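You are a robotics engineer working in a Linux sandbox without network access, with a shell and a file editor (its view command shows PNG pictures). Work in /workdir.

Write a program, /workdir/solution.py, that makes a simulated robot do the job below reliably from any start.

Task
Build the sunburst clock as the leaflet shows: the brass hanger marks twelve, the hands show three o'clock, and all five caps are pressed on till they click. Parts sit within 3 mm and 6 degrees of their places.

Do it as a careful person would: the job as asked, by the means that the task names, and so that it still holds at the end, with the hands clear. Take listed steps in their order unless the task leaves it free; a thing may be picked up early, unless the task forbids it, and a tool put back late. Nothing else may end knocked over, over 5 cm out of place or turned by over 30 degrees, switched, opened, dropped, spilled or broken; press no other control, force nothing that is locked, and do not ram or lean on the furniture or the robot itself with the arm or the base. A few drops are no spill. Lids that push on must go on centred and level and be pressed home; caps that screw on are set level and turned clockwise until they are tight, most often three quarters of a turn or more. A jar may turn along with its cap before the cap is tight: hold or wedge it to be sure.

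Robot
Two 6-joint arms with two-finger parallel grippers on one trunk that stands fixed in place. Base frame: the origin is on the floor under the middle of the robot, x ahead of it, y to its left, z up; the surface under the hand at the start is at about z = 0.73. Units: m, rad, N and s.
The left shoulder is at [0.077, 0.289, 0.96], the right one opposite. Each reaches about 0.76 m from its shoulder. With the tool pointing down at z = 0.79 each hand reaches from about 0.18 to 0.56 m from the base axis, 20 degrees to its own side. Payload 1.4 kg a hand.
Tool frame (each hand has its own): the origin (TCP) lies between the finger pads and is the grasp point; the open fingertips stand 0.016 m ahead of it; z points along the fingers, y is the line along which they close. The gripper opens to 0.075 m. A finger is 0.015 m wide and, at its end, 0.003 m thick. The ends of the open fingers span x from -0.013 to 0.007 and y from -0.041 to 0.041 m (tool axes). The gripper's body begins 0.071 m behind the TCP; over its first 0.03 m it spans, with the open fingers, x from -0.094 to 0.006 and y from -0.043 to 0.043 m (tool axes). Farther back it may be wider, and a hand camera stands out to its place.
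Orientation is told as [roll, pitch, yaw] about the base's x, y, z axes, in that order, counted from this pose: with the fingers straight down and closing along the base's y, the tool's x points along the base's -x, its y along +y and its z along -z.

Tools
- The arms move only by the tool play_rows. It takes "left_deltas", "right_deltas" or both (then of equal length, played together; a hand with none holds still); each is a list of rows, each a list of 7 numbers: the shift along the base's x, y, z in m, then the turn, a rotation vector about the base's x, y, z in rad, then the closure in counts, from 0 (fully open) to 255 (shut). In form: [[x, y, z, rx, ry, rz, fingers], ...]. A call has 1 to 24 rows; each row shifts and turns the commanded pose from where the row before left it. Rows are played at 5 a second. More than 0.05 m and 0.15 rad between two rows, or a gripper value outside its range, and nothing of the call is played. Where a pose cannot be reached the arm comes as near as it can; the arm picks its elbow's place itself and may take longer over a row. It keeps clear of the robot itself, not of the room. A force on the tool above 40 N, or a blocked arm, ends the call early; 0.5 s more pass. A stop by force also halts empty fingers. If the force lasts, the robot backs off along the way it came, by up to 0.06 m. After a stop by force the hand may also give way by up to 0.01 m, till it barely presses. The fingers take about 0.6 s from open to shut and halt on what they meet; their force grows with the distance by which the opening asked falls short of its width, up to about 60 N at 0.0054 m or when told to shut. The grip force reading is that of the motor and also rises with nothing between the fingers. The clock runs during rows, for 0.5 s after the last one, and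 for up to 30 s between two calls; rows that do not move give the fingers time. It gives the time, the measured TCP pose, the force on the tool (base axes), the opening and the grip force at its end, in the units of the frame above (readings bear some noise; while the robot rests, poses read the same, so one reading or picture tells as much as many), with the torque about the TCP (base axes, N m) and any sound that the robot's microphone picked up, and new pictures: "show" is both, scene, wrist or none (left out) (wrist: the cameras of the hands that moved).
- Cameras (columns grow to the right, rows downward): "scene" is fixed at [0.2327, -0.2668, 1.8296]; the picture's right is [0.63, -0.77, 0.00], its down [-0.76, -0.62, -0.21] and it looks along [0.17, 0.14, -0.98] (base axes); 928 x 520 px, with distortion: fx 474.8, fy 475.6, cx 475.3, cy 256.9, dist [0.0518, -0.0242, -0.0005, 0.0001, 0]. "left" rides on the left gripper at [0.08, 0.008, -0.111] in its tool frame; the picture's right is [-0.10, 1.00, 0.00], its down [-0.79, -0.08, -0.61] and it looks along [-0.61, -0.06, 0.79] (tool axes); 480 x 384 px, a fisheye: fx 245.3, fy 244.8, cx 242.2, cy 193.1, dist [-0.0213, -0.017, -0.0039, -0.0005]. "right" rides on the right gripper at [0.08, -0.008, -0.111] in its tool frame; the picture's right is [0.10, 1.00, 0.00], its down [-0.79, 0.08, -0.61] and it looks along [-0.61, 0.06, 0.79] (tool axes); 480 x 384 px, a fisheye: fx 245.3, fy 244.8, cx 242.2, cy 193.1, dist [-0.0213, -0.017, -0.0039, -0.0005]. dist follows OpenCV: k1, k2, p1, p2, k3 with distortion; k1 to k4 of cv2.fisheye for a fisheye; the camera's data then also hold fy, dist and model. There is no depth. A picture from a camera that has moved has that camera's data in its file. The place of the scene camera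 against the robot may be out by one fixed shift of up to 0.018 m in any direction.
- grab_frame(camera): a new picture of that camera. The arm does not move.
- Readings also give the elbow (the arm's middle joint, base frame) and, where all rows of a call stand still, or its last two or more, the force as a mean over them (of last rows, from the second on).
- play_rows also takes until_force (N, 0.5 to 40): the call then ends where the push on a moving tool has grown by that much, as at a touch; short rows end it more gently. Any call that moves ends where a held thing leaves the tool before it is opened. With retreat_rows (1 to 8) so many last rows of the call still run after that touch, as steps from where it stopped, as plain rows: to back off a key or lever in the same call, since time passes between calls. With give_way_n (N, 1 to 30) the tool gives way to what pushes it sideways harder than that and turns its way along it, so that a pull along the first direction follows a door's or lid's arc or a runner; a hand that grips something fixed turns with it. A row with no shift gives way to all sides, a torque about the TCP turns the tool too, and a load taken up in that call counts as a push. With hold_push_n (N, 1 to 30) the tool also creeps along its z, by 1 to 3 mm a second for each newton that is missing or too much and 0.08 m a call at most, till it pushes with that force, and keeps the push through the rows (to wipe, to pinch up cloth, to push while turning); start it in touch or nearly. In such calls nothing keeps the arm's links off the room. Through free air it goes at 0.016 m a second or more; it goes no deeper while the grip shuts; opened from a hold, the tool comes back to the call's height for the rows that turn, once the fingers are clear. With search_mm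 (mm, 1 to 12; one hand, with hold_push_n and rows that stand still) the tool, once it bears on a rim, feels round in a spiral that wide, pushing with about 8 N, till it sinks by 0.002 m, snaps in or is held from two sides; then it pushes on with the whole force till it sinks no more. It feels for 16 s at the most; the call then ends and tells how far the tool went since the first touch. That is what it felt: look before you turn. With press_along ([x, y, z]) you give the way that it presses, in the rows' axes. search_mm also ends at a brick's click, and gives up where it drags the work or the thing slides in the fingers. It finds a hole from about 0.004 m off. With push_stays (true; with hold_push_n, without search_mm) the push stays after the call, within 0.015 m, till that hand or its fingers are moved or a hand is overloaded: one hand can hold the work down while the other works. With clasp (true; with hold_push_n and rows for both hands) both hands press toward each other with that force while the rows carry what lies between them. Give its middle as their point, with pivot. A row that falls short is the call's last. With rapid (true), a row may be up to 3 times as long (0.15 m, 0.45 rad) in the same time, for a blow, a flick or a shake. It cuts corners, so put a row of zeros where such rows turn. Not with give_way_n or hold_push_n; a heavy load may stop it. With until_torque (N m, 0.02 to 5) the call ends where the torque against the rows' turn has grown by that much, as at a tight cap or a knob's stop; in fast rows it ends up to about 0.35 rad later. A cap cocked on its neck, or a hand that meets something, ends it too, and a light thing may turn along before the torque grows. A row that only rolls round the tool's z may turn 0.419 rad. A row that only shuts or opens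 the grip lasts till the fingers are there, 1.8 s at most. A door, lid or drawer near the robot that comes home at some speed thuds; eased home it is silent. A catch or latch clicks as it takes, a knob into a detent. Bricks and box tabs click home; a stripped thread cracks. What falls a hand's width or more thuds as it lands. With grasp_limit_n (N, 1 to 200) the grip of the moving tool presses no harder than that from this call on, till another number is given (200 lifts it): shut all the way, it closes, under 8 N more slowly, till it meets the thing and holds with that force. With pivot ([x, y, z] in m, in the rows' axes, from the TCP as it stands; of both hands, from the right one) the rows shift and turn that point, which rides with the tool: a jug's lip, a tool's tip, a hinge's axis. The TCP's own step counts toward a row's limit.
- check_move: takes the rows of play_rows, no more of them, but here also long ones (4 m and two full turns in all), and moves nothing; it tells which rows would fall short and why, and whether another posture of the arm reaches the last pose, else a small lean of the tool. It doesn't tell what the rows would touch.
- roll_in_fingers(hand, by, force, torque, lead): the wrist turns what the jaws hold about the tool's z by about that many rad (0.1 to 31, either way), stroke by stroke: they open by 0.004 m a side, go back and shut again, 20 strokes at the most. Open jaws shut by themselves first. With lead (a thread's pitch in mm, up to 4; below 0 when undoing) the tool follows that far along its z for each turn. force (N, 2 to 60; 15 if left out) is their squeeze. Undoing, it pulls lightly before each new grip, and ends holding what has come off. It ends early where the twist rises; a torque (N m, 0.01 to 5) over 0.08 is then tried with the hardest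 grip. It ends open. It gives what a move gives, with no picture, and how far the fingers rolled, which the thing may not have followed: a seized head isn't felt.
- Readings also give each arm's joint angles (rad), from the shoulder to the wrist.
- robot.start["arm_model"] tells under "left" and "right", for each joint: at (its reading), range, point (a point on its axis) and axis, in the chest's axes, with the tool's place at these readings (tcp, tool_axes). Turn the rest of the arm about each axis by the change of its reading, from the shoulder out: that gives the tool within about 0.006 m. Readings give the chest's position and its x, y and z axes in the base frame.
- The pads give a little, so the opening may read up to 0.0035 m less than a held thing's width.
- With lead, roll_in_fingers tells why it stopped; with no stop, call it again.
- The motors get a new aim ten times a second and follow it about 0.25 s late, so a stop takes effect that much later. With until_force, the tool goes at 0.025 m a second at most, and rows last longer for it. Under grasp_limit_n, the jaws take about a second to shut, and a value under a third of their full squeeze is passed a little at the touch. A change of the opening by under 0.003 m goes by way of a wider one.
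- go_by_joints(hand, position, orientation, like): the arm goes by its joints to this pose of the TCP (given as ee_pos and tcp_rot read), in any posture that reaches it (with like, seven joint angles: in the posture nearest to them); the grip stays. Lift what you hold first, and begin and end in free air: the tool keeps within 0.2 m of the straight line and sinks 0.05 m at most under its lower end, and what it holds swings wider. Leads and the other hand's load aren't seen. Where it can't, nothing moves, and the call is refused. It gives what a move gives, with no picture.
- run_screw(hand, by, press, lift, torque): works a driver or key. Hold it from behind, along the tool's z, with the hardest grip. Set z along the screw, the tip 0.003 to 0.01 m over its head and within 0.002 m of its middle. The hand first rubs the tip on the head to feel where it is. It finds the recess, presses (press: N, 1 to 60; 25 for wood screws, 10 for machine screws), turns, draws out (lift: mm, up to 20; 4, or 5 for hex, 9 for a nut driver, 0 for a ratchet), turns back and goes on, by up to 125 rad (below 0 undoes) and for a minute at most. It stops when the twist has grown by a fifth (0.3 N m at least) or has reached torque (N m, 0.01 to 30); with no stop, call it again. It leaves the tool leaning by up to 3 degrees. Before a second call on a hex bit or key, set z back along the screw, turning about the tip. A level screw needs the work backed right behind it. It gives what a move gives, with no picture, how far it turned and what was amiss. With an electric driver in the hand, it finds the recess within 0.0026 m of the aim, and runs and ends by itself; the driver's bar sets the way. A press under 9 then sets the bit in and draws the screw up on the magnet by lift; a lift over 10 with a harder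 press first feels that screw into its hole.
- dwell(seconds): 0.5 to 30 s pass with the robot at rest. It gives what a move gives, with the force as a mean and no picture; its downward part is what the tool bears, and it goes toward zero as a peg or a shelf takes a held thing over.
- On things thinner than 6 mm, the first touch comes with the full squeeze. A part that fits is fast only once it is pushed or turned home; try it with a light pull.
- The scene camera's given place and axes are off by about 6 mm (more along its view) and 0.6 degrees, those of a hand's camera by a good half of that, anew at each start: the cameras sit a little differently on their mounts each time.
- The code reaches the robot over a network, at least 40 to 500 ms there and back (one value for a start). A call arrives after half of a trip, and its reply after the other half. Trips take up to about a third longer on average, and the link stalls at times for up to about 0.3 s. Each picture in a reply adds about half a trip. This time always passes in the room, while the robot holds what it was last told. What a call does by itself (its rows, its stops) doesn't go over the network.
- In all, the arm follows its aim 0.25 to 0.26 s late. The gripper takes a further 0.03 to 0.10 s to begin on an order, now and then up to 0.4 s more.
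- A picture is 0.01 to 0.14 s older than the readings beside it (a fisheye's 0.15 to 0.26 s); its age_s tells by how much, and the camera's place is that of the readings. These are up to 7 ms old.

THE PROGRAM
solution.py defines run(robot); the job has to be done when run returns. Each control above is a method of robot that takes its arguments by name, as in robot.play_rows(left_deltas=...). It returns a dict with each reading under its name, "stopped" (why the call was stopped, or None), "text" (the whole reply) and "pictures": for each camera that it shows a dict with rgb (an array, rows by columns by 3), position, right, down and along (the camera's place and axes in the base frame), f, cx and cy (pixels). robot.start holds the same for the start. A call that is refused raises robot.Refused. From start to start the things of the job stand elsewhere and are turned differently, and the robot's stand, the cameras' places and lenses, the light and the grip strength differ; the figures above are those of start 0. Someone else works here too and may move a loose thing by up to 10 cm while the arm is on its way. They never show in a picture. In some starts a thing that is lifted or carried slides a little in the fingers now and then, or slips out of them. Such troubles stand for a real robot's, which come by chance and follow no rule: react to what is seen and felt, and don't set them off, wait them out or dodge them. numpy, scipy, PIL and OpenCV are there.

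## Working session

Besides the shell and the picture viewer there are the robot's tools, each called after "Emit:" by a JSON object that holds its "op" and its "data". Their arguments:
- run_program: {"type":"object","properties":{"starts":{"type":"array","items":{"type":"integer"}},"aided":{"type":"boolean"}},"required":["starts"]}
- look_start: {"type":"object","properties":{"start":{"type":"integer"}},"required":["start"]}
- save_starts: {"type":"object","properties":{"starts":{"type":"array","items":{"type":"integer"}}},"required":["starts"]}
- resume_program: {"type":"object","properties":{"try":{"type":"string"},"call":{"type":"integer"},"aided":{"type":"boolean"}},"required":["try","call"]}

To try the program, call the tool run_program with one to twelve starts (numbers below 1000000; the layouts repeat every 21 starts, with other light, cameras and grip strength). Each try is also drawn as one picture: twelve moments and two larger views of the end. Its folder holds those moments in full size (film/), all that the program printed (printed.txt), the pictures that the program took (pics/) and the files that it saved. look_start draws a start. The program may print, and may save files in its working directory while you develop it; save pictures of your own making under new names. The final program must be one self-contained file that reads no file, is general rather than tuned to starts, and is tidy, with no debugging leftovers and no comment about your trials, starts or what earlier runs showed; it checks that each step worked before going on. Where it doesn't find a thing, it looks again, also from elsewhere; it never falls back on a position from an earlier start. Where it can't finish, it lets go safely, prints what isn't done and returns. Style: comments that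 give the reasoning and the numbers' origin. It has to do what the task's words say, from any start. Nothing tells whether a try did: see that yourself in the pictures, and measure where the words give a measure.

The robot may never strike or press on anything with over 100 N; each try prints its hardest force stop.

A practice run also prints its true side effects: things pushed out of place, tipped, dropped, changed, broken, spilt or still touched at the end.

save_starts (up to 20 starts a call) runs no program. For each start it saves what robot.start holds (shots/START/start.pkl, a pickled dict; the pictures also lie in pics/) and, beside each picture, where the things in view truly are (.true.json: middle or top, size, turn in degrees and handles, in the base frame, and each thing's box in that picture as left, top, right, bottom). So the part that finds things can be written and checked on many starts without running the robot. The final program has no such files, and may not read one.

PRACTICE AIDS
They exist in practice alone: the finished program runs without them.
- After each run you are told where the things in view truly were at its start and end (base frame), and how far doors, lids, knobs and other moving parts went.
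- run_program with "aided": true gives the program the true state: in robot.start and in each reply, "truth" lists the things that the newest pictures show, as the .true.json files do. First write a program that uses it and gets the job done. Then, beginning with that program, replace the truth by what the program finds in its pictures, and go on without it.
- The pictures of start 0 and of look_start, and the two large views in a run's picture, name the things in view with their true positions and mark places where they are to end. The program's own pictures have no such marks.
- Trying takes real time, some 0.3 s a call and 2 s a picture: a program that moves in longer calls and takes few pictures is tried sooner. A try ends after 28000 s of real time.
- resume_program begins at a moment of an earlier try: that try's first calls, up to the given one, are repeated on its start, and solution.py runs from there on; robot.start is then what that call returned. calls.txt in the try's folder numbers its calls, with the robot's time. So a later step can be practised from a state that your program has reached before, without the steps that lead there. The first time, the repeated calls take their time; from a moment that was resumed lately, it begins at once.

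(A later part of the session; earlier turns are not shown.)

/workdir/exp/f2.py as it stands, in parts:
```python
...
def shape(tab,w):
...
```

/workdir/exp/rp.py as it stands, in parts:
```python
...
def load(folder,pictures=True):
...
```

View /workdir/view/m.png

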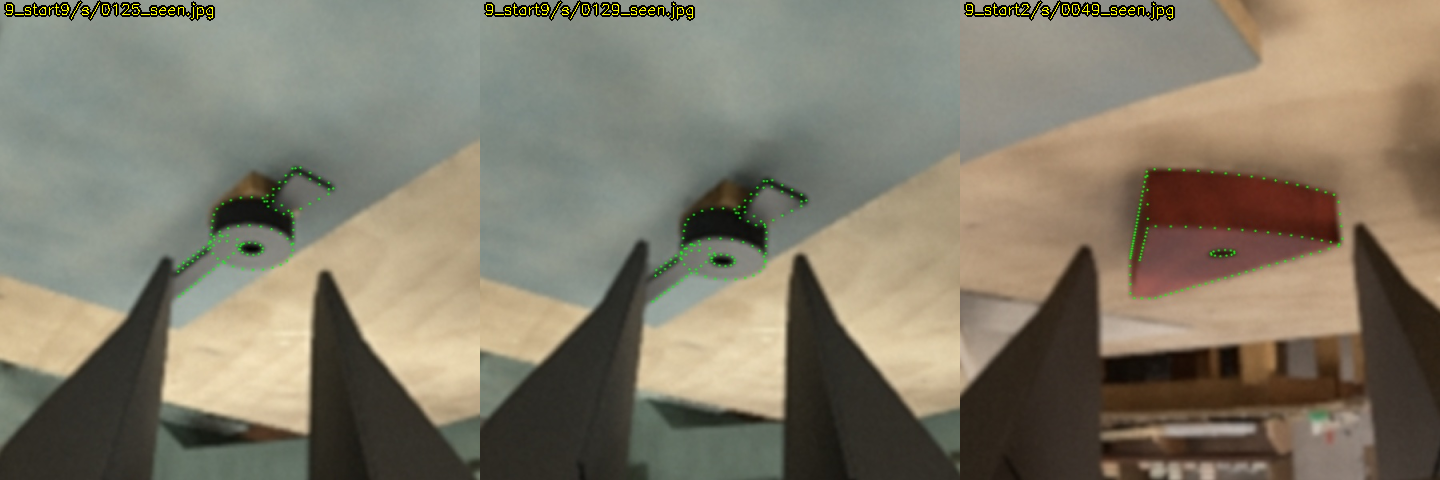

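```bash
cd /workdir && sed -n '/148|274 FIT/,/204|371/p' runs/019_start2/log.txt | grep -v miss | cut -c1-150; sed -n '183,188p' runs/019_start2/calls.txt | cut -c1-260; for s in 7; do echo == $s; grep -E "PICK|FIT|LAY|try|seat|pressed|TROUBLE|gripped|slot|drop|DRAG|DONE|seen" runs/019_start$s/log.txt | cut -c1-150 | head -100; done
```

```text
148|274 FIT cap at 12 0.34
150|279     look 0.56 419 [ 0.2  0.8  1.   0.3 -0.2  0.2]
150|279     load 0.51 0.6 21 [  0.3  -0.   -0.6  -0.4 -10.5   0.3]
152|281     look 0.59 434 [-0.3  0.3  0.1  0.2 -0.1  0.2]
152|281     load 0.5 0.61 21 [ 1.8 -0.5  0.1  0.6 19.8 -0.4]
157|291     look 0.5 420 [ 0.7 -0.1  0.1  0.3 -0.2  0.2]
157|291     load 0.55 0.65 19 [ 0.1 -0.3  0.8 14.   2.6 19.2]
162|300     look 0.49 496 [-0.7  0.5 -0.6  0.2  0.1  0.1]
162|300     load 0.63 0.63 22 [ 0.5 -0.2 -0.3  0.1  2.9 -0. ]
162|300    hover [-1.6  0.2 -0.6 -2.9  1.1 -0.1]
163|302    try [0. 0.] sunk -0.08 [-0.   1.2  4.8  0.7  0.5 -0.1] [1.8, -0.5, 4.7]
164|302     look 0.47 445 [-0.3 -0.6  0.6  0.2 -0.   0.1]
164|302     load 0.64 0.64 22 [-2.6  0.5  2.   0.1  1.  -0.1]
170|312     look 0.47 501 [-0.2  0.3 -1.   0.1  0.   0.1]
170|312     load 0.7 0.7 22 [-2.4  0.3  1.6  0.2  2.1 -0.2]
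175|320     look 0.49 501 [-0.4  0.1 -0.4  0.   0.1  0.1]
175|320     load 0.68 0.68 22 [-2.6  0.4  1.9  0.2  0.9 -0.3]
180|328     look 0.49 494 [-0.4  0.2 -0.3  0.1  0.   0.1]
180|328     load 0.71 0.71 23 [-2.2  0.3  1.5  0.1  1.7 -0.1]
180|328    hover [-2.6 -0.9 -1.3 -0.6  0.7 -0.1]
181|330    try [0. 0.] sunk 2.35 [ 1.3  0.2  2.4 -0.3 -0.  -0. ] [-0.2, 0.6, 0.8]
182|333    pressed 10 [2.  1.4 7. ] [0.5, 0.2, 10.1] False
183|334    pressed 15 [2.7 1.4 9.3] [1.7, 1.6, 14.2] False
184|336    pressed 20 [ 3.3  1.9 12.2] [-1.8, 0.3, 19.5] True
191|349     look 0.49 510 [-0.1  0.6 -0.5  0.1 -0.   0.1]
191|349     load 0.33 0.78 21 [-1.7  0.6 -3.1  6.4 -5.6 10. ]
196|357     look 0.5 484 [-0.6  0.1 -1.   0.   0.1  0.1]
196|357     load 0.59 0.69 22 [ -0.8   0.1   0.2  -0.  -10.5  -0.1]
196|357    hover [-0.1  0.5 -0.6 10.7 -2.1 -0.3]
197|360    try [0. 0.] sunk 1.68 [ 0.5 -0.1  3.   0.3 -0.2 -0.2] [-7.7, -1.9, 0.3]
198|362    pressed 10 [0.5 1.2 4.9] [6.0, 0.9, 11.4] False
199|363    pressed 15 [1.4 1.6 6.8] [-0.5, -1.1, 15.0] False
200|365    pressed 20 [1.8 2.2 9.5] [0.2, 0.7, 20.1] True
204|371 DONE cap at 12 [0. 0. 0. 0. 0. 0.]
183 334.6 s play_rows
184 336.2 s play_rows
185 339.3 s play_rows
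186 341.3 s play_rows
187 343.3 s play_rows
188 345.2 s play_rows
== 7
46|75 PICK padauk wedge [ 514.2 -617.   740.5] right cost 8.57   lean 45.0 turn 30.0 w 43.43 57.43
50|93    seen padauk wedge 0.45 [ 0.4  1.6  1.7  0.2  0.4 -1.1]
53|101    gripped 0.0 [ 3.  -1.5  5.1]
53|101 TROUBLE the fingers missed the padauk wedge
56|103 PICK padauk wedge [ 514.4 -615.2  742.3] right cost 8.59   lean 40.0 turn 42.0 w 60.88 74.88
59|107    seen padauk wedge 0.05 [ 1.1 -1.4 -2.2 -1.4 -0.5 -1.1]
59|107 PICK padauk wedge [ 490.3 -449.9  745.8] right cost 1.05 direct fine lean 15.0 turn 0.0 w 43.0 57.0
62|112    seen padauk wedge 0.79 [ 0.6  0.3 -0.2 -0.9 -0.4 -0. ]
65|118    gripped 41.2 [ 1.3 -0.8  2.9]
67|120 FIT padauk wedge at 9 0.64
76|137    try [0. 0.] sunk 7.0 [ 0.   0.2 11.3  0.  -0.1 -0. ] [-4.7, -1.7, 0.1]
81|142    seat 0.72 [ 0.4  1.2 -1.4  0.8 -0.6  0.2]
81|142 DONE padauk wedge at 9 [ 0.4  1.2 -1.4  0.8 -0.6  0.2]
81|142 PICK padauk wedge [483.7 270.3 736.8] left cost 4.63  fine lean 0.0 turn 0.0 w 43.0 57.0
86|154    seen padauk wedge 0.8 [ 0.2  0.5  0.3  0.4 -0.7  0.1]
90|162    gripped 42.7 [-0.6 -0.2 -0.7]
92|163 LAY padauk wedge [420.  20. 739.] cost 2.9 onward 1.05 spare 17.77
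99|175 PICK padauk wedge [419.5  21.4 745.5] right cost 1.35 direct fine lean 15.0 turn 0.0 w 43.0 57.0
103|186    seen padauk wedge 0.74 [ 0.2  0.1  0.4 -0.2 -0.2 -0.1]
107|193    gripped 41.9 [-0.5 -0.9  0.9]
109|195 FIT padauk wedge at 6 0.54
114|204    try [0. 0.] sunk 6.55 [-0.9 -0.  11.8 -0.1  0.   0. ] [0.3, -0.2, -1.4]
119|209    seat 0.6 [ 0.5  0.2 -0.7 -0.  -0.5  0. ]
119|209 DONE padauk wedge at 6 [ 0.5  0.2 -0.7 -0.  -0.5  0. ]
119|209 PICK cap [580.2 165.4 745.1] left cost 5.47  fine lean 22.0 turn 15.0 w 13.0 27.0
123|220    seen cap 0.8 [ 1.  -0.1 -0.7 -0.1  0.1 -0. ]
126|225    gripped 13.9 [-3.3  1.4  0.3]
128|227 LAY cap [420. -20. 739.] cost 1.94 onward 0.76 spare 36.29
134|237 PICK cap [418.8 -19.2 744.9] right cost 1.06 direct fine lean 0.0 turn 0.0 w 13.0 27.0
138|249    seen cap 0.8 [-0.5  1.8  0.5  0.1 -0.2 -0. ]
142|257    gripped 13.9 [0.6 0.5 1.1]
144|258 FIT cap at 6 0.3
158|281    try [0. 0.] sunk -0.67 [ 0.4  1.3  5.4  0.2 -0.2  0.1] [-4.6, -1.5, 3.2]
174|309    try [0. 0.] sunk 0.58 [-1.8  1.3  4.1  0.1  0.5  0. ] [-0.6, 0.7, 2.3]
192|342    try [0. 0.] sunk 0.5 [-2.6  1.3  4.2  0.3  0.7  0.4] [-4.2, -2.2, 4.2]
210|371    try [0.9 0. ] sunk -0.59 [-4.7  1.4  5.3  0.   0.9  0.6] [-4.8, 0.4, 1.9]
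228|400    try [0.3 0.9] sunk -3.29 [ 5.5  1.4  8.  -0.2 -0.9 -0.1] [-1.1, -2.8, 8.3]
240|419    try [-0.7  0.5] sunk 2.71 [-1.7  0.4  2.  -0.3  0.3  0.4] [-1.3, -0.9, 2.9]
241|421    pressed 10 [0.7 2.2 1.8] [1.8, -0.2, 13.9] True
245|427 DONE cap at 6 [  0.   0.   0.   0.   0. 120.]
245|427 PICK cap [575.6 234.5 735.7] left cost 5.26  fine lean 22.0 turn 15.0 w 13.0 27.0
249|435    seen cap 0.14 [ 3.6  3.6  3.9 -0.1 -1.   0. ]
249|435 PICK cap [315.5  75.5 736.2] right cost 1.84 direct fine lean 7.0 turn 0.0 w 13.0 27.0
253|445    seen cap 0.73 [ 0.2  0.5  0.2 -0.  -0.8 -0. ]
255|448    gripped 13.9 [1.7 1.5 2.9]
257|450 FIT cap at 9 0.56
275|482    try [0. 0.] sunk -2.07 [-1.4 -0.2  6.8 -0.3  0.   0.2] [0.7, 0.0, 2.7]
285|497    try [0. 0.] sunk -0.42 [-0.5 -0.   5.1 -0.2  0.1  0. ] [4.5, 0.8, 2.7]
296|514    try [0. 0.] sunk 0.15 [ 0.8  0.6  4.5 -0.2 -0.5  0.2] [-3.7, -1.9, 1.2]
314|547    try [0.9 0. ] sunk 1.78 [-2.   1.3  2.9 -0.2  0.6  0.4] [-0.7, -0.1, 2.4]
315|549    pressed 10 [0.9 1.5 1.1] [-1.7, -0.9, 11.5] False
316|550    pressed 15 [1.6 1.3 1.9] [-3.7, -2.1, 17.8] False
317|552    pressed 20 [2.4 1.8 2.5] [-0.9, -0.6, 22.8] False
335|583    try [0.3 0.9] sunk 0.36 [-2.1  0.4  4.3 -0.4  0.1  0.1] [1.0, 0.6, 2.1]
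353|612    try [-0.7  0.5] sunk -0.91 [-2.1  1.3  5.6  0.1  0.   0.3] [-9.1, -1.9, 2.1]
356|617 TROUBLE the right arm stopped: out of reach
362|624 PICK upturned cap [579.8 238.6 734.8] left cost 4.56  fine lean 45.0 turn 30.0 w 13.0 27.0
365|633    seen upturned cap 0.28 [-3.1  1.   2.7 -1.1 -0.3 -0. ]
365|633 PICK cap [350.8 209.6 745. ] right cost 2.72 direct fine lean 28.0 turn -60.0 w 13.0 27.0
370|645    seen cap 0.76 [ 1.2  1.9 -0.9 -0.3  0.6 -0. ]
373|650    gripped 13.9 [-0.9 -0.9  0.9]
375|652 FIT cap at 9 0.28
386|675    try [0. 0.] sunk 1.72 [ 0.3 -0.5  3.  -0.1  0.  -0.2] [-0.8, -0.9, 1.5]
387|677    pressed 10 [0.9 2.  2.5] [1.2, -0.9, 13.2] False
388|679    pressed 15 [1.4 2.5 3.8] [0.5, 0.0, 17.6] False
389|680    pressed 20 [3.4 3.4 5.4] [-1.8, 1.0, 23.6] False
395|691    try [0. 0.] sunk 2.67 [ 0.7 -0.3  2.   0.3  0.4 -0.4] [-1.6, -2.5, 3.1]
396|693    pressed 10 [1.4 2.  2.3] [-0.5, -0.4, 11.6] False
397|695    pressed 15 [2.3 2.6 3.1] [-2.4, 0.6, 17.8] False
398|697    pressed 20 [3.9 3.5 4.6] [-1.2, -0.2, 22.7] False
404|708    try [0. 0.] sunk 2.64 [ 0.3 -1.   2.1  0.6  0.   0. ] [-1.6, -1.4, -0.7]
405|710    pressed 10 [0.9 2.2 2.4] [-1.8, -0.5, 12.4] False
406|711    pressed 15 [1.7 3.  3.3] [1.3, 0.1, 18.2] False
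407|713    pressed 20 [3.6 3.8 4.9] [-1.7, -0.4, 22.8] False
423|743    try [0.9 0. ] sunk -0.77 [ 1.1  0.9  5.5 -0.4 -1.1 -2.8] [5.2, -0.3, 0.9]
427|747    try [0.3 0.9] sunk -0.26 [ 0.3  0.3  5.  -0.8 -1.3 -2.8] [5.9, 0.1, 2.6]
445|782 TROUBLE the right arm stopped: out of reach
451|789 PICK cap [305.1 171.5 736. ] right cost 1.47 direct fine lean 22.0 turn -75.0 w 13.0 27.0
454|796    seen cap 0.76 [-0.1  1.9 -0.5 -0.5  0.5  0. ]
458|803    gripped 14.0 [-0.6 -0.6  0.2]
460|805 FIT cap at 9 0.31
478|838    try [0. 0.] sunk 3.7 [ 0.7  0.3  1.   0.4  0.  -0.2] [-5.0, -3.0, 1.8]
479|840    pressed 10 [1.4 1.9 2.5] [-3.8, -0.9, 12.6] False
480|842    pressed 15 [2.1 2.9 3.6] [0.3, 0.3, 17.6] False
481|844    pressed 20 [5.2 4.4 6.7] [-1.3, 0.6, 23.1] False
488|854    try [0. 0.] sunk 2.54 [ 1.4  0.3  2.2 -0.  -0.3 -0.2] [3.8, 1.8, -0.7]
489|856    pressed 10 [1.2 1.8 2.2] [-0.3, -0.1, 13.7] False
490|858    pressed 15 [3.  2.9 3.8] [-3.3, -0.3, 19.0] False
491|859    pressed 20 [6.  4.  8.4] [-3.9, -1.5, 22.8] False
504|884    try [0. 0.] sunk 3.54 [ 0.4 -1.   1.2  0.1  0.3 -0.2] [3.2, -0.5, 0.6]
505|887    pressed 10 [0.8 1.8 2.2] [-1.5, -1.6, 14.2] False
506|888    pressed 15 [2.7 3.  4. ] [-2.4, -1.1, 19.4] False
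507|890    pressed 20 [6.7 4.5 9.2] [-3.2, -1.6, 23.1] False
525|923    try [0.9 0. ] sunk 0.91 [-0.8  0.5  3.8  0.7  0.6 -0.1] [-2.1, -0.6, 4.2]
543|957    try [0.3 0.9] sunk 6.54 [-16.5  -0.2  -1.8   0.4   4.2  -0.6] [0.1, -1.2, 0.3]
544|959    pressed 10 [1.6 1.8 2.1] [2.4, -1.2, 14.7] False
545|961    pressed 15 [1.8 2.2 2.3] [-0.8, -1.0, 19.7] False
546|962    pressed 20 [2.8 3.2 3.5] [-3.4, -0.4, 24.4] False
554|977    try [-0.7  0.5] sunk 4.48 [ 1.1  0.   0.2  0.2 -0.1  0.1] [-3.4, -0.6, 1.9]
555|979    pressed 10 [1.  2.9 4.4] [-0.1, 0.6, 12.9] False
```

```bash
cd /workdir && sed -n '/^144|258 FIT/,/^245|427 DONE/p' runs/019_start7/log.txt | cut -c1-120 | head -150; cat src/35_models.py | sed -n 1,115p
```

```text
144|258 FIT cap at 6 0.3
146|263     look 0.6 487 [ 0.3 -2.2 -0.9 -0.4  0.1 -0. ]
146|263     load 0.68 0.68 21 [ 0.7  0.  -0.  -0.1  0.   0.1]
146|263       miss [ 1.2  1.7 -1.8]
147|265       miss [ 1.5  1.4 -0.2]
148|267       miss [-0.   0.7  0. ]
149|269       miss [-0.1 -0.3 -0.2]
150|269     look 0.62 484 [ 0.1 -1.8 -1.3 -0.3  0.1 -0. ]
150|269     load 0.56 0.56 21 [ 0.7 -0.  -0.  -0.  -0.  -0. ]
150|269       miss [ 0.2 -0.7  0.3]
151|271       miss [-1.  -0.9  0.4]
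152|273       miss [-0.2 -0.8  0.3]
153|275       miss [-0.2  0.3  0.7]
154|275     look 0.6 486 [ 0.1 -2.1 -1.2 -0.4  0.1 -0. ]
154|275     load 0.54 0.54 21 [ 0.6  0.  -0.  -0.   0.2 -0. ]
154|275       miss [-0.3  0.7  0.8]
155|277       miss [-1.   0.1  0.9]
156|279       miss [-0.4  0.2  0.1]
157|279     look 0.63 481 [-0.3 -1.7 -1.  -0.2  0.1 -0. ]
157|279     load 0.54 0.54 21 [ 0.7 -0.  -0.  -0.  -0.1 -0. ]
157|279    hover [-0.1 -0.1  0.1 -0.1 -0.1  0.1]
158|281    try [0. 0.] sunk -0.67 [ 0.4  1.3  5.4  0.2 -0.2  0.1] [-4.6, -1.5, 3.2]
159|281     look 0.61 481 [-0.  -1.5 -1.  -0.2  0.2 -0. ]
159|281     load 0.5 0.58 20 [  1.1  -0.1  -1.2  -0.1  -0.1 -23.8]
160|284       miss [-2.6 -1.2 -1.7]
161|287       miss [ 0.7 -0.4  0.3]
162|289       miss [0.2 0.2 0.5]
163|289     look 0.62 499 [-0.4 -2.2 -1.  -0.2  0.2 -0. ]
163|289     load 0.48 0.56 20 [ 1.8  0.  -1.5 -0.2 18.5 -0.2]
163|289       miss [ 0.8 -0.6  0.1]
164|292       miss [ 0.6 -0.9  1.7]
165|294       miss [ 0.1 -1.2  0.8]
166|296       miss [ 0.  -0.9  0.8]
167|298       miss [-0.1 -1.   0.8]
168|298     look 0.58 526 [-0.5 -1.  -0.7 -0.2  0.   0.2]
168|298     load 0.53 0.53 20 [ 0.1 -0.  -0.   0.1 -0.4 -0. ]
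168|298       miss [ 0.1 -2.3  0.6]
169|300       miss [ 0.1 -1.9  0.6]
170|302       miss [ 0.3 -1.9  0.6]
171|304       miss [ 0.3 -1.9  0.5]
172|306       miss [ 0.3 -1.7  0.5]
173|306     look 0.58 526 [-0.4 -0.6 -0.7 -0.   0.1  0.2]
173|306     load 0.51 0.51 20 [ 0.1  0.  -0.   0.1 -0.3  0. ]
173|306    hover [-1.9  0.9 -0.6  0.1  0.5  0.1]
174|309    try [0. 0.] sunk 0.58 [-1.8  1.3  4.1  0.1  0.5  0. ] [-0.6, 0.7, 2.3]
175|309     look 0.59 523 [-0.7 -0.8 -1.  -0.   0.2  0.1]
175|309     load 0.55 0.61 20 [ -0.5  -0.    0.8  -0.1 -20.2  -0. ]
176|311       miss [ 0.4 -1.1  1.3]
177|314       miss [-0.1  1.  -0.5]
178|316       miss [-0.3  0.7 -0.7]
179|318       miss [-0.2  0.7 -0.4]
180|320       miss [-0.1  0.7 -0.4]
181|320     look 0.64 465 [-0.9 -0.2 -0.6 -0.1  0.3  0.1]
181|320     load 0.56 0.62 20 [ 1.2  0.  -0.5  0.3 20.4 -0.3]
181|320       miss [ 0.3 -1.1 -0.1]
182|323       miss [ 0.7 -2.  -1.1]
183|325       miss [ 1.  -1.7 -1.3]
184|327       miss [ 0.8 -1.8 -1.1]
185|329       miss [ 0.4 -1.7  1.6]
186|329     look 0.58 486 [-0.8  0.5 -0.8 -0.1  0.1  0.3]
186|329     load 0.51 0.6 20 [ -1.2  -0.3   0.5   0.  -20.1  -0. ]
186|329       miss [ 0.5 -1.2  1.1]
187|333       miss [ 0.3 -0.5 -0.4]
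188|335       miss [ 0.3 -0.6 -0.5]
189|337       miss [ 0.3 -0.5 -0.5]
190|339       miss [ 0.2 -0.5 -0.7]
191|339     look 0.62 483 [-0.6 -0.4 -0.5 -0.   0.2 -0. ]
191|339     load 0.5 0.61 19 [ 1.7  0.3 -1.4  0.  18.8 -0.1]
191|339    hover [-1.1  0.8  2.3  8.1 17.4 -0.2]
192|342    try [0. 0.] sunk 0.5 [-2.6  1.3  4.2  0.3  0.7  0.4] [-4.2, -2.2, 4.2]
193|342     look 0.62 513 [-0.8 -0.1 -0.5 -0.1  0.1  0.2]
193|342     load 0.7 0.7 19 [ 0.8 -0.3 -0.2 -0.1 -0.8  0. ]
194|344       miss [ 2.2 -4.3  1. ]
195|346       miss [ 1.8 -4.1  1. ]
196|348       miss [ 1.8 -4.1  0.9]
197|350       miss [ 1.7 -3.7  0.5]
198|352       miss [ 1.4 -3.6  0.4]
199|352     look 0.58 499 [-0.6  0.6 -0.7 -0.1 -0.1 -0. ]
199|352     load 0.59 0.59 19 [ 0.8 -0.3 -0.2 -0.1 -0.6 -0. ]
199|352       miss [ 1.3 -4.4  0.6]
200|354       miss [ 1.2 -3.9  0.5]
201|356       miss [ 1.2 -3.9  0.5]
202|358       miss [ 1.2 -3.9  0.5]
203|360       miss [ 1.  -3.6  0.4]
204|360     look 0.59 474 [-0.7  1.4 -0.4 -0.   0.   0.1]
204|360     load 0.58 0.58 19 [ 0.8 -0.4 -0.2 -0.1 -0.3  0.1]
204|360       miss [ 1.2 -4.4  0.3]
205|362       miss [ 0.8 -3.8  0.3]
206|364       miss [ 0.7 -3.9  0.2]
207|366       miss [ 0.9 -3.8  0.2]
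208|368       miss [ 0.9 -3.9 -0. ]
209|368     look 0.6 474 [-1.   2.  -0.5 -0.   0.   0.2]
209|368     load 0.58 0.58 19 [ 0.8 -0.3 -0.2 -0.1 -0.6  0.1]
209|368    hover [-4.4  1.3 -0.   0.1  0.3  0.5]
210|371    try [0.9 0. ] sunk -0.59 [-4.7  1.4  5.3  0.   0.9  0.6] [-4.8, 0.4, 1.9]
211|371     look 0.6 492 [-0.5  0.7 -0.7  0.   0.1 -0.1]
211|371     load 0.63 0.63 19 [ 0.4 -0.4 -0.1 -0.1 -0.4  0. ]
212|373       miss [ 2.2 -3.1  1.4]
213|375       miss [ 1.9 -2.9  1.4]
214|377       miss [ 0.8 -2.4 -1.1]
215|379       miss [ 0.9 -2.3 -1.1]
216|381       miss [ 0.9 -2.3 -1.1]
217|381     look 0.58 492 [-0.4  1.1 -0.4 -0.   0.   0. ]
217|381     load 0.6 0.6 20 [ 0.3 -0.1 -0.1  0.  -0.2 -0. ]
217|381       miss [ 0.4 -2.7 -1.5]
218|383       miss [ 0.5 -2.5 -0.9]
219|385       miss [ 0.3 -2.3  0.5]
220|387       miss [ 0.4 -2.3  0.6]
221|389       miss [ 0.7 -2.2  0.6]
222|389     look 0.59 475 [-0.9  1.7 -0.6 -0.1  0.   0.1]
222|389     load 0.55 0.63 19 [ -1.2  -0.2   0.7   0.  -20.1   0. ]
222|389       miss [ 1.2 -1.   0.2]
223|392       miss [-2.4  4.3 -1.7]
224|394       miss [-2.6  4.3 -2.1]
225|396       miss [-2.5  4.3 -2.1]
226|398       miss [-2.2  3.5 -2. ]
227|398     look 0.6 482 [-0.3  0.2 -0.2 -0.1  0.1 -0.3]
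227|398     load 0.7 0.7 19 [-0.1  0.  -0.   0.  -0.2 -0. ]
227|398    hover [ 5.9 -0.   2.3 -0.4 -0.9 -0.3]
228|400    try [0.3 0.9] sunk -3.29 [ 5.5  1.4  8.  -0.2 -0.9 -0.1] [-1.1, -2.8, 8.3]
229|400     look 0.62 488 [-0.2 -0.1  0.2 -0.1  0.  -0.3]
229|400     load 0.71 0.71 21 [-2.4  0.3 -0.1  0.1  0.7  0. ]
230|403       miss [-4.9  7.2 -1.7]
231|405       miss [1.1 0.6 1.3]
232|407       miss [-1.   0.1 -1.2]
233|409       miss [0.2 0.8 1.6]
234|411       miss [-1.3 -0.4 -0.2]
235|411     look 0.63 488 [-0.2  0.1  0.2 -0.1  0.  -0.2]
235|411     load 0.56 0.63 21 [-1.5  0.3 -1.6  0.2  0.9 -0.2]
235|411       miss [-1.2 -1.5 -1.7]
236|413       miss [0.4 0.2 3.3]
237|415       miss [-0.6  0.2 -1.8]
238|417       miss [ 0.3 -0.4 -0.3]
239|417     look 0.62 483 [-0.4 -0.1 -0.5 -0.1  0.1 -0.3]
239|417     load 0.62 0.62 21 [ 0.  -0.1 -0.   0.   0.  -0. ]
239|417    hover [-0.4 -0.4 -0.4 -0.5 -0.6 -0.3]
240|419    try [-0.7  0.5] sunk 2.71 [-1.7  0.4  2.  -0.3  0.3  0.4] [-1.3, -0.9, 2.9]
241|421    pressed 10 [0.7 2.2 1.8] [1.8, -0.2, 13.9] True
245|427 DONE cap at 6 [  0.   0.   0.   0.   0. 120.]


# ---------------------------------------------------------------- the kit and the gripper
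# Sizes were measured from pictures. Heights on the base count from the top of the board that it stands on;
# the frame of a part has its origin at the part's underside.

TABLE = 0.730
BOARD_TOP = TABLE + 9 * MM
BOARD_LOW, BOARD_HIGH = np.array([-137.7, -399.5]) * MM, np.array([160.8, 399.5]) * MM  # corners, from the base's middle
BASE_RADIUS = 111.7 * MM
FLOOR, RIM_TOP, SHORT_PIN, TALL_PIN, ARBOR_TOP = np.array([22.0, 26.8, 27.3, 40.3, 68.4]) * MM
DIAL = 35.6 * MM  # where a finger meets the top of a wedge that is in its place
PIN_CIRCLE = 80 * MM
WEDGE_TIP, WEDGE_END, WEDGE_GAP, WEDGE_THICK = np.array([16.6, 99.6, 0.33, 13.05]) * MM


def rectangle(low, high):
    return np.array([low, (high[0], low[1]), high, (low[0], high[1])])


def hour_frame(hour):
    """In the base's frame x points to twelve, and the hours run clockwise."""
    return rz(-hour * np.pi / 6)


def wedge_half_width(radius):
    return radius * np.tan(np.pi / 12) - WEDGE_GAP


def wedge_shape():
    """A twelfth of the dial along x, with its origin at the pin hole."""
    arc = np.linspace(-1, 1, 9) * (np.pi / 12 - WEDGE_GAP / WEDGE_END)
    tip = wedge_half_width(WEDGE_TIP)
    outline = np.vstack([(WEDGE_TIP, -tip), WEDGE_END * np.c_[np.cos(arc), np.sin(arc)], (WEDGE_TIP, tip)])
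    return prism(outline - (PIN_CIRCLE, 0), 0, WEDGE_THICK)


def hand_shape(widest, half_width, tip):
    """A clock hand along x (sizes in mm): the hub, and the blade and the tail at the hub's foot."""
    blade = prism(np.array([(10.4, -3.3), (widest, -half_width), (tip, 0), (widest, half_width), (10.4, 3.3)]) * MM, 0, 2 * MM)
    tail = prism(np.array([(-26, -6), (-10.4, -3.8), (-10.4, 3.8), (-26, 6)]) * MM, 0, 2 * MM)
    return lathe([(11, 0), (11, 9)], 24) + bore(3.1, 9) + blade + tail


def base_shape():
    rings = lathe([(111.7, 0), (111.7, 26.8), (101.1, 26.8), (101.1, 21)], 96, 8 * MM, solid=False)
    rings = Shape(rings.edges, [np.vstack([at_height(circle(BASE_RADIUS, 24), z) for z in (0, FLOOR - 2 * MM)])])
    return rings + lathe([(14.7, 21), (14.7, 32.2)], 24, 4 * MM) + lathe([(2.7, 32.2), (2.7, 68.4)], 12, 3 * MM)


def pins_shape():
    pins = [lathe([(2.5, FLOOR / MM), (2.5, (SHORT_PIN if hour % 3 else TALL_PIN) / MM)], 10, 4 * MM, solid=False)
            .moved(hour_frame(hour) @ shift(PIN_CIRCLE)) for hour in range(12)]
    return sum(pins[1:], pins[0])


class Kind:
    """A kind of part in one posture. Its tint is that of its top against the board's, with the tint's spread:
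    log red/green, log blue/green and log brightness. `upright` is the same part the right way up, and
    `crown` the direction in which that one's top points here."""

    def __init__(self, name, count, shape, tint, is_round=False, upright=None, crown=(0, 0, 1)):
        self.name, self.count, self.shape, self.tint, self.is_round = name, count, shape, tint, is_round
        self.upright, self.crown, self.postures = upright or self, np.array(crown), []
        self.upright.postures.append(self)
        self.corners = np.vstack(shape.solids)
        self.height = self.corners[:, 2].max()
        grid = np.mgrid[-72:73:1.5, -30:31:1.5].reshape(2, -1).T * MM
        self.footprint = grid[shape.top(grid) > 0]
        self.tops = np.c_[self.footprint, shape.top(self.footprint)]
        self.middle = np.average(self.footprint, 0, self.tops[:, 2])
        self.radius = norm(self.footprint - self.middle).max()


PADAUK = Kind("padauk wedge", 4, wedge_shape() + bore(3, WEDGE_THICK / MM), ((0.70, -0.16, -0.6), (0.1, 0.06, 0.35)))
MAPLE = Kind("maple wedge", 4, wedge_shape(), ((0.115, -0.15, 0.44), (0.03, 0.03, 0.14)))
WALNUT = Kind("walnut wedge", 4, wedge_shape(), ((0.26, -0.12, -0.7), (0.05, 0.045, 0.25)))
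ROSETTE = Kind("rosette", 1, lathe([(25, 1), (25, 8.2)], 48, 3 * MM) + bore(3.1, 8.2),
               ((0.45, -0.33, -0.25), (0.06, 0.06, 0.25)), is_round=True)
HOUR_HAND = Kind("hour hand", 1, hand_shape(36, 6.5, 52), ((0.06, 0.03, -0.85), (0.05, 0.06, 0.3)))
MINUTE_HAND = Kind("minute hand", 1, hand_shape(54, 4.5, 71), HOUR_HAND.tint)
CAP = Kind("cap", 5, lathe([(7.3, 0), (7.3, 8.5), (5, 10.7), (0.5, 11.8)], 20, 1.5 * MM),
           ((0.31, -0.72, -0.45), (0.09, 0.2, 0.4)), is_round=True)
UPTURNED_CAP = Kind("upturned cap", 0, CAP.shape.moved(shift(z=CAP.height) @ ry(np.pi)) + bore(3, CAP.height / MM),
                    CAP.tint, is_round=True, upright=CAP, crown=(0, 0, -1))
LYING_CAP = Kind("lying cap", 0, CAP.shape.moved(shift(-CAP.height / 2, 0, 7.3 * MM) @ ry(np.pi / 2)),
                 CAP.tint, upright=CAP, crown=(1, 0, 0))
WEDGES, HANDS = [PADAUK, MAPLE, WALNUT], [HOUR_HAND, MINUTE_HAND]
KINDS = WEDGES + [ROSETTE] + HANDS + [CAP]
BLOCK = 7 * MM  # the hands are delivered on blocks of this height


def board_shape():
    edges = prism(rectangle(BOARD_LOW, BOARD_HIGH), TABLE - BOARD_TOP, 0, 10 * MM).edges
    return Shape(edges[edges[:, 2] > -MM], [])


# A finger in the tool's frame, in mm: z, front edge x, inner face and outer face y (from the opening's edge).
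FINGER = np.array([(16, -5.2, 0.15, 2.5), (4.4, -15.8, 0.15, 4.7), (-10, -28.7, 0.9, 7.2), (-22.6, -42, 2.2, 12.2),
                   (-40, -70, 2.6, 19.6), (-54, -96, 2.4, 24), (-63, -96, 2.4, 23)]) * MM
FINGER_BACK = 7 * MM
FINGER_TIP = FINGER[0, 0]


def finger_rings(width, side):
    rings = [at_height(rectangle((front, width / 2 + inner), (FINGER_BACK, width / 2 + outer)), z)
             for z, front, inner, outer in FINGER[::-1]]
    return np.array(rings)[:, ::side] * (1, side, 1)


def fingertips_shape(width):
    """Only the outline of the fingers' ends: against the table it is sharp in any light."""
    edges = np.vstack([loft(finger_rings(width, side), 1.5 * MM).edges for side in (1, -1)])
    edges[:, 12] = 0
    return Shape(edges[edges[:, 2] > -30 * MM], [])
```

```bash
cd /workdir && cat > exp/cs.py <<'E'
import sys,cv2,numpy as np
# centre crops of snaps: cs.py COLS HALF SCALE files
cols,h,sc=int(sys.argv[1]),int(sys.argv[2]),float(sys.argv[3]); ims=[]
for n in sys.argv[4:]:
    im=cv2.imread(n)
    if im is None: continue
    c=im.shape[0]//2; im=cv2.resize(im[c-h:c+h,c-h:c+h],None,fx=sc,fy=sc,interpolation=cv2.INTER_CUBIC); n=n.split('/')[-3][-3:]+'/'+n.split('/')[-1][:9]
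    cv2.putText(im,n,(4,14),0,.5,(0,0,0),3); cv2.putText(im,n,(4,14),0,.5,(0,255,255),1); ims.append(im)
while len(ims)%cols: ims.append(ims[0]*0)
cv2.imwrite('/workdir/view/m.png',np.vstack([np.hstack(ims[i:i+cols]) for i in range(0,len(ims),cols)]))
E
S=runs/019_start7/s; python exp/cs.py 5 90 1.7 $S/0144_load.jpg $S/0146_load.jpg $S/0157_load.jpg $S/0159_load.jpg $S/0173_load.jpg $S/0204_load.jpg $S/0229_load.jpg $S/0239_load.jpg $S/0385_load.jpg $S/0394_load.jpg $S/0403_load.jpg $S/0422_load.jpg $S/0477_load.jpg runs/019_start2/s/0134_load.jpg runs/019_start2/s/0191_load.jpg; ls $S | tr '\n' ' ' | cut -c1-1500
```

```text
0050_seen.jpg 0059_seen.jpg 0062_seen.jpg 0067_load.jpg 0070_load.jpg 0075_load.jpg 0081_seat.jpg 0086_seen.jpg 0092_load.jpg 0094_load.jpg 0103_seen.jpg 0109_load.jpg 0111_load.jpg 0113_load.jpg 0119_seat.jpg 0123_seen.jpg 0128_load.jpg 0130_load.jpg 0138_seen.jpg 0144_load.jpg 0146_load.jpg 0150_load.jpg 0154_load.jpg 0157_load.jpg 0159_load.jpg 0163_load.jpg 0168_load.jpg 0173_load.jpg 0175_load.jpg 0181_load.jpg 0186_load.jpg 0191_load.jpg 0193_load.jpg 0199_load.jpg 0204_load.jpg 0209_load.jpg 0211_load.jpg 0217_load.jpg 0222_load.jpg 0227_load.jpg 0229_load.jpg 0235_load.jpg 0239_load.jpg 0249_seen.jpg 0253_seen.jpg 0257_load.jpg 0259_load.jpg 0264_load.jpg 0269_load.jpg 0274_load.jpg 0276_load.jpg 0282_load.jpg 0284_load.jpg 0286_load.jpg 0290_load.jpg 0295_load.jpg 0297_load.jpg 0303_load.jpg 0308_load.jpg 0313_load.jpg 0324_load.jpg 0329_load.jpg 0334_load.jpg 0336_load.jpg 0342_load.jpg 0347_load.jpg 0352_load.jpg 0354_load.jpg 0365_seen.jpg 0370_seen.jpg 0375_load.jpg 0377_load.jpg 0382_load.jpg 0385_load.jpg 0394_load.jpg 0403_load.jpg 0414_load.jpg 0417_load.jpg 0422_load.jpg 0424_load.jpg 0426_load.jpg 0428_load.jpg 0434_load.jpg 0439_load.jpg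 0444_load.jpg 0454_seen.jpg 0460_load.jpg 0462_load.jpg 0467_load.jpg 0472_load.jpg 0477_load.jpg 0485_load.jpg 0486_load.jpg 0487_load.jpg 0495_load.jpg 0499_load.jpg 0503_load.jpg 0514_load.jpg 0519_load.jpg 0524_load.jpg 0526_load.jpg 0532_load.jpg 0537_load.jpg 0542_load.jpg 0553_load.jpg 0564_load.jpg 0569_load.jpg 05
```

View /workdir/view/m.png

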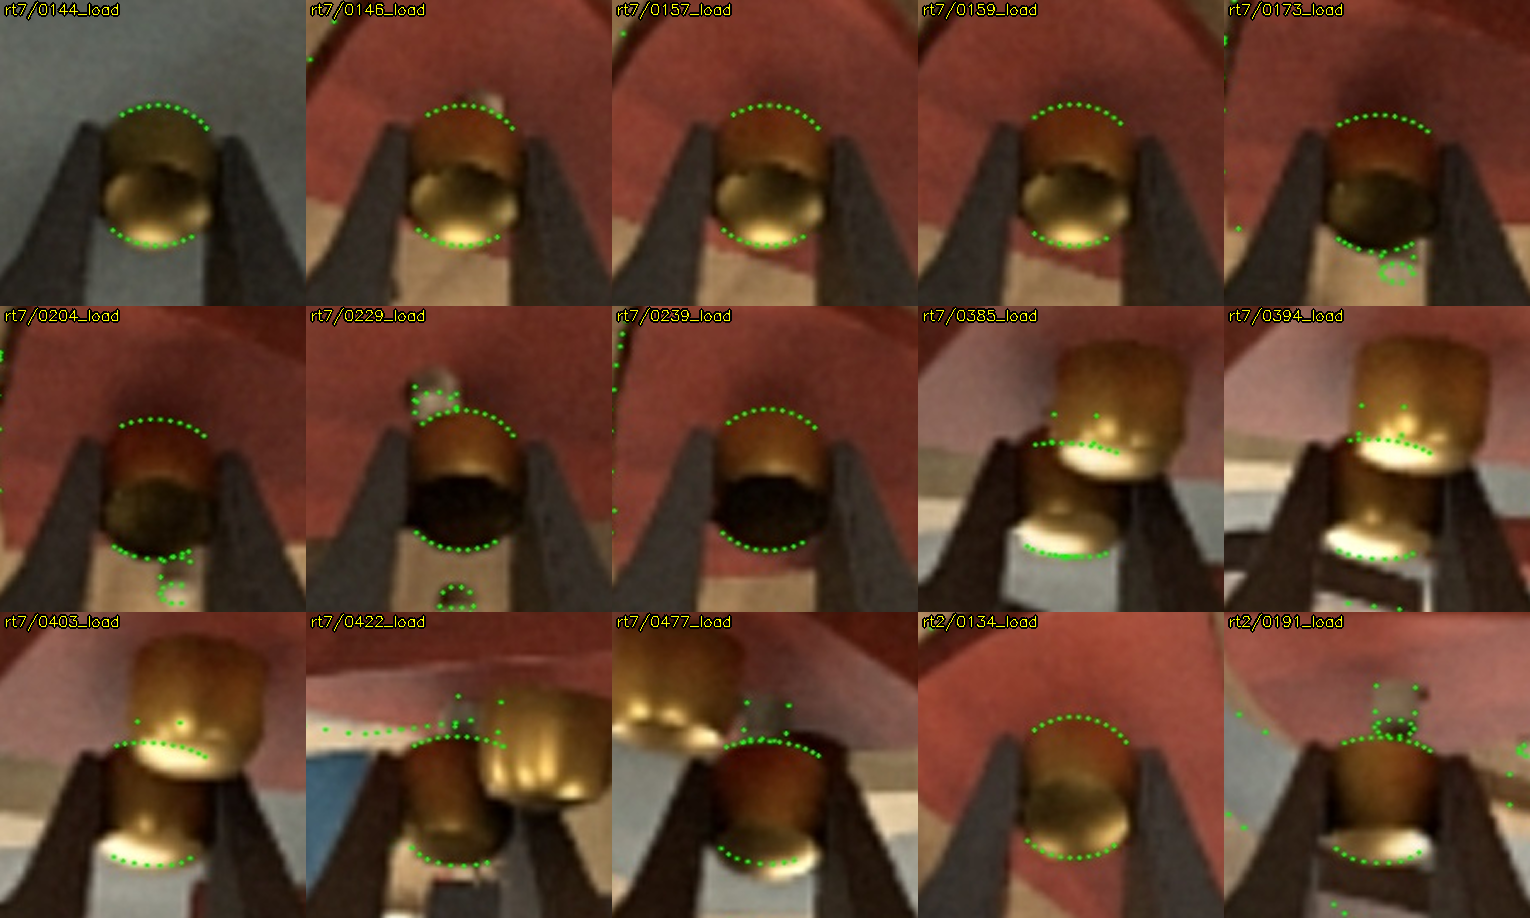

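```bash
cd /workdir && sed -n '/^352|/,/^365|/p' runs/019_start7/log.txt | cut -c1-140 | head -40; cat exp/rp.py; cat exp/rec.py; python - <<'E'
import pickle,sys
sys.path.insert(0,'exp')
from rp import load
L=load('runs/019_start7') if True else None
print(type(L), len(L))
E
```

```text
352|610     look 0.59 530 [-0.4  0.4 -0.2 -0.1 -0.   0. ]
352|610     load 0.39 0.46 19 [ 0.3  1.  -0.2  0.1 -9.9  0.1]
352|610    hover [-1.8  0.4 -0.2 -2.3 -8.9 -0.1]
353|612    try [-0.7  0.5] sunk -0.91 [-2.1  1.3  5.6  0.1  0.   0.3] [-9.1, -1.9, 2.1]
354|612     look 0.62 489 [-0.9 -0.1 -0.2  0.1  0.1 -0.1]
354|612     load 0.29 0.47 19 [ -2.1   0.4   0.3  -0.3 -21.7   0.1]
355|615       miss [-1.  -1.3  0.5]
356|617 TROUBLE the right arm stopped: out of reach
362|624     look 0.68 552 [-0.5 -3.  -1.3 -0.  -0.2 -0. ]
362|624    match cap [ 462. -120.] 0.82
362|624    postures [ 462.4 -121.1  778.1] [45.4 45.4 33.  28.6 35.9 36.2 34.  39.9 39.5 41.  40.1]
362|624    match cap [574. 226.] 0.63
362|624    postures [575.8 230.7 735.8] [55.9 55.9 79.7 56.2 50.7 58.5 56.1 65.  87.6 90.5 84.3]
362|624    match cap [580. 236.] 0.6
362|624    postures [580.6 240.1 736.7] [84.9 85.8 81.9 67.4 31.9 26.8 46.7 83.9 93.  85.2 88.1]
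362|624    match cap [564. 206.] 0.53
362|624    postures [569.9 219.1 741.7] [53.1 41.6 49.6 41.3 41.4 47.3 52.8 54.  45.9 49.2 52.5]
362|624    match cap [ 558. -254.] 0.47
362|624    match cap [ 540. -240.] 0.46
362|624    found upturned cap [579.8 238.6 734.8] 0.82 0
362|624    found upturned cap [577.4 233.9 737.4] 0.8 0.65
362|624    found upturned cap [571.5 222.  737.4] 0.5 0.0
362|624    found cap [ 462.4 -121.1  778.1] 0.45 0.0
362|624    found cap [ 541.1 -232.9  766.9] 0.36 0
362|624    found cap [ 561.5 -260.9  762.7] 0.0 0
362|624 PICK upturned cap [579.8 238.6 734.8] left cost 4.56  fine lean 45.0 turn 30.0 w 13.0 27.0
365|633     look 0.53 294 [ 0.2 -0.9  0.8 -0.1 -0.2 -0.2]
import pickle,glob,cv2,numpy as np,os
def load(folder,pictures=True):
    L=[]; f=open(folder+'/log.pkl','rb')
    while True:
        try: L.append(pickle.load(f))
        except EOFError: break
    if pictures:
        files=sorted(glob.glob(folder+'/pics/*.png')); by={}
        for n in files:
            im=cv2.imread(n)[:,:,::-1].copy(); by[int(im.sum())]=(im,n)
        for _,_,r in L:
            if isinstance(r,dict):
                for p in r['pictures'].values(): p['rgb'],p['file']=by.get(p['rgb'],(None,None))
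    return L
class End(BaseException): pass
class Replay:
    class Refused(Exception): pass
    def __init__(s,folder):
        s.L=load(folder); s.start=s.L[0][2]; s.calls=0; s.truth=s.start.get('truth'); s.clock=0
    def __getattr__(s,name):
        def call(**kw):
            s.calls+=1
            if s.calls>=len(s.L): raise End('log ends')
            n,k,r=s.L[s.calls]
            if n!=name or ('show' in k)!=('show' in kw): raise End(f'call {s.calls}: {name} {list(kw)} but log has {n} {list(k)}')
            if isinstance(r,str): raise s.Refused(r)
            s.truth=r.get('truth') or s.truth; s.clock=r.get('clock',s.clock)
            return r
        return call


# ---- development only: records every call and reply so that a run can be replayed offline
class Recorder:
    def __init__(self, robot):
        import pickle
        self._robot, self._file, self._dump = robot, open('log.pkl', 'wb'), pickle.dump
        self.Refused, self.start = robot.Refused, robot.start
        self.truth = robot.start.get('truth'); self.calls = 0; self.clock = 0
        self._save('start', {}, robot.start)

    def _save(self, name, kw, reply):
        if isinstance(reply, dict):
            reply = dict(reply)
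            reply['pictures'] = {k: dict(p, rgb=int(p['rgb'].sum())) for k, p in (reply.get('pictures') or {}).items()}
        self._dump((name, kw, reply), self._file); self._file.flush()

    def __getattr__(self, name):
        def call(**kw):
            self.calls += 1
            try:
                reply = getattr(self._robot, name)(**kw)
            except self.Refused as e:
                self._save(name, kw, str(e)); raise
            self._save(name, kw, reply)
            self.truth = reply.get('truth') or self.truth; self.clock = reply.get('clock', self.clock)
            return reply
        return call


_run = run


def run(robot):
    import time
    cv2.setNumThreads(1)
    try:
        STATE['robot']=Recorder(robot); _run(STATE['robot'])
    except SystemExit as e:
        print("cut off", e)
    finally:
        print('cpu %.0f' % time.process_time())
<class 'list'> 623
```

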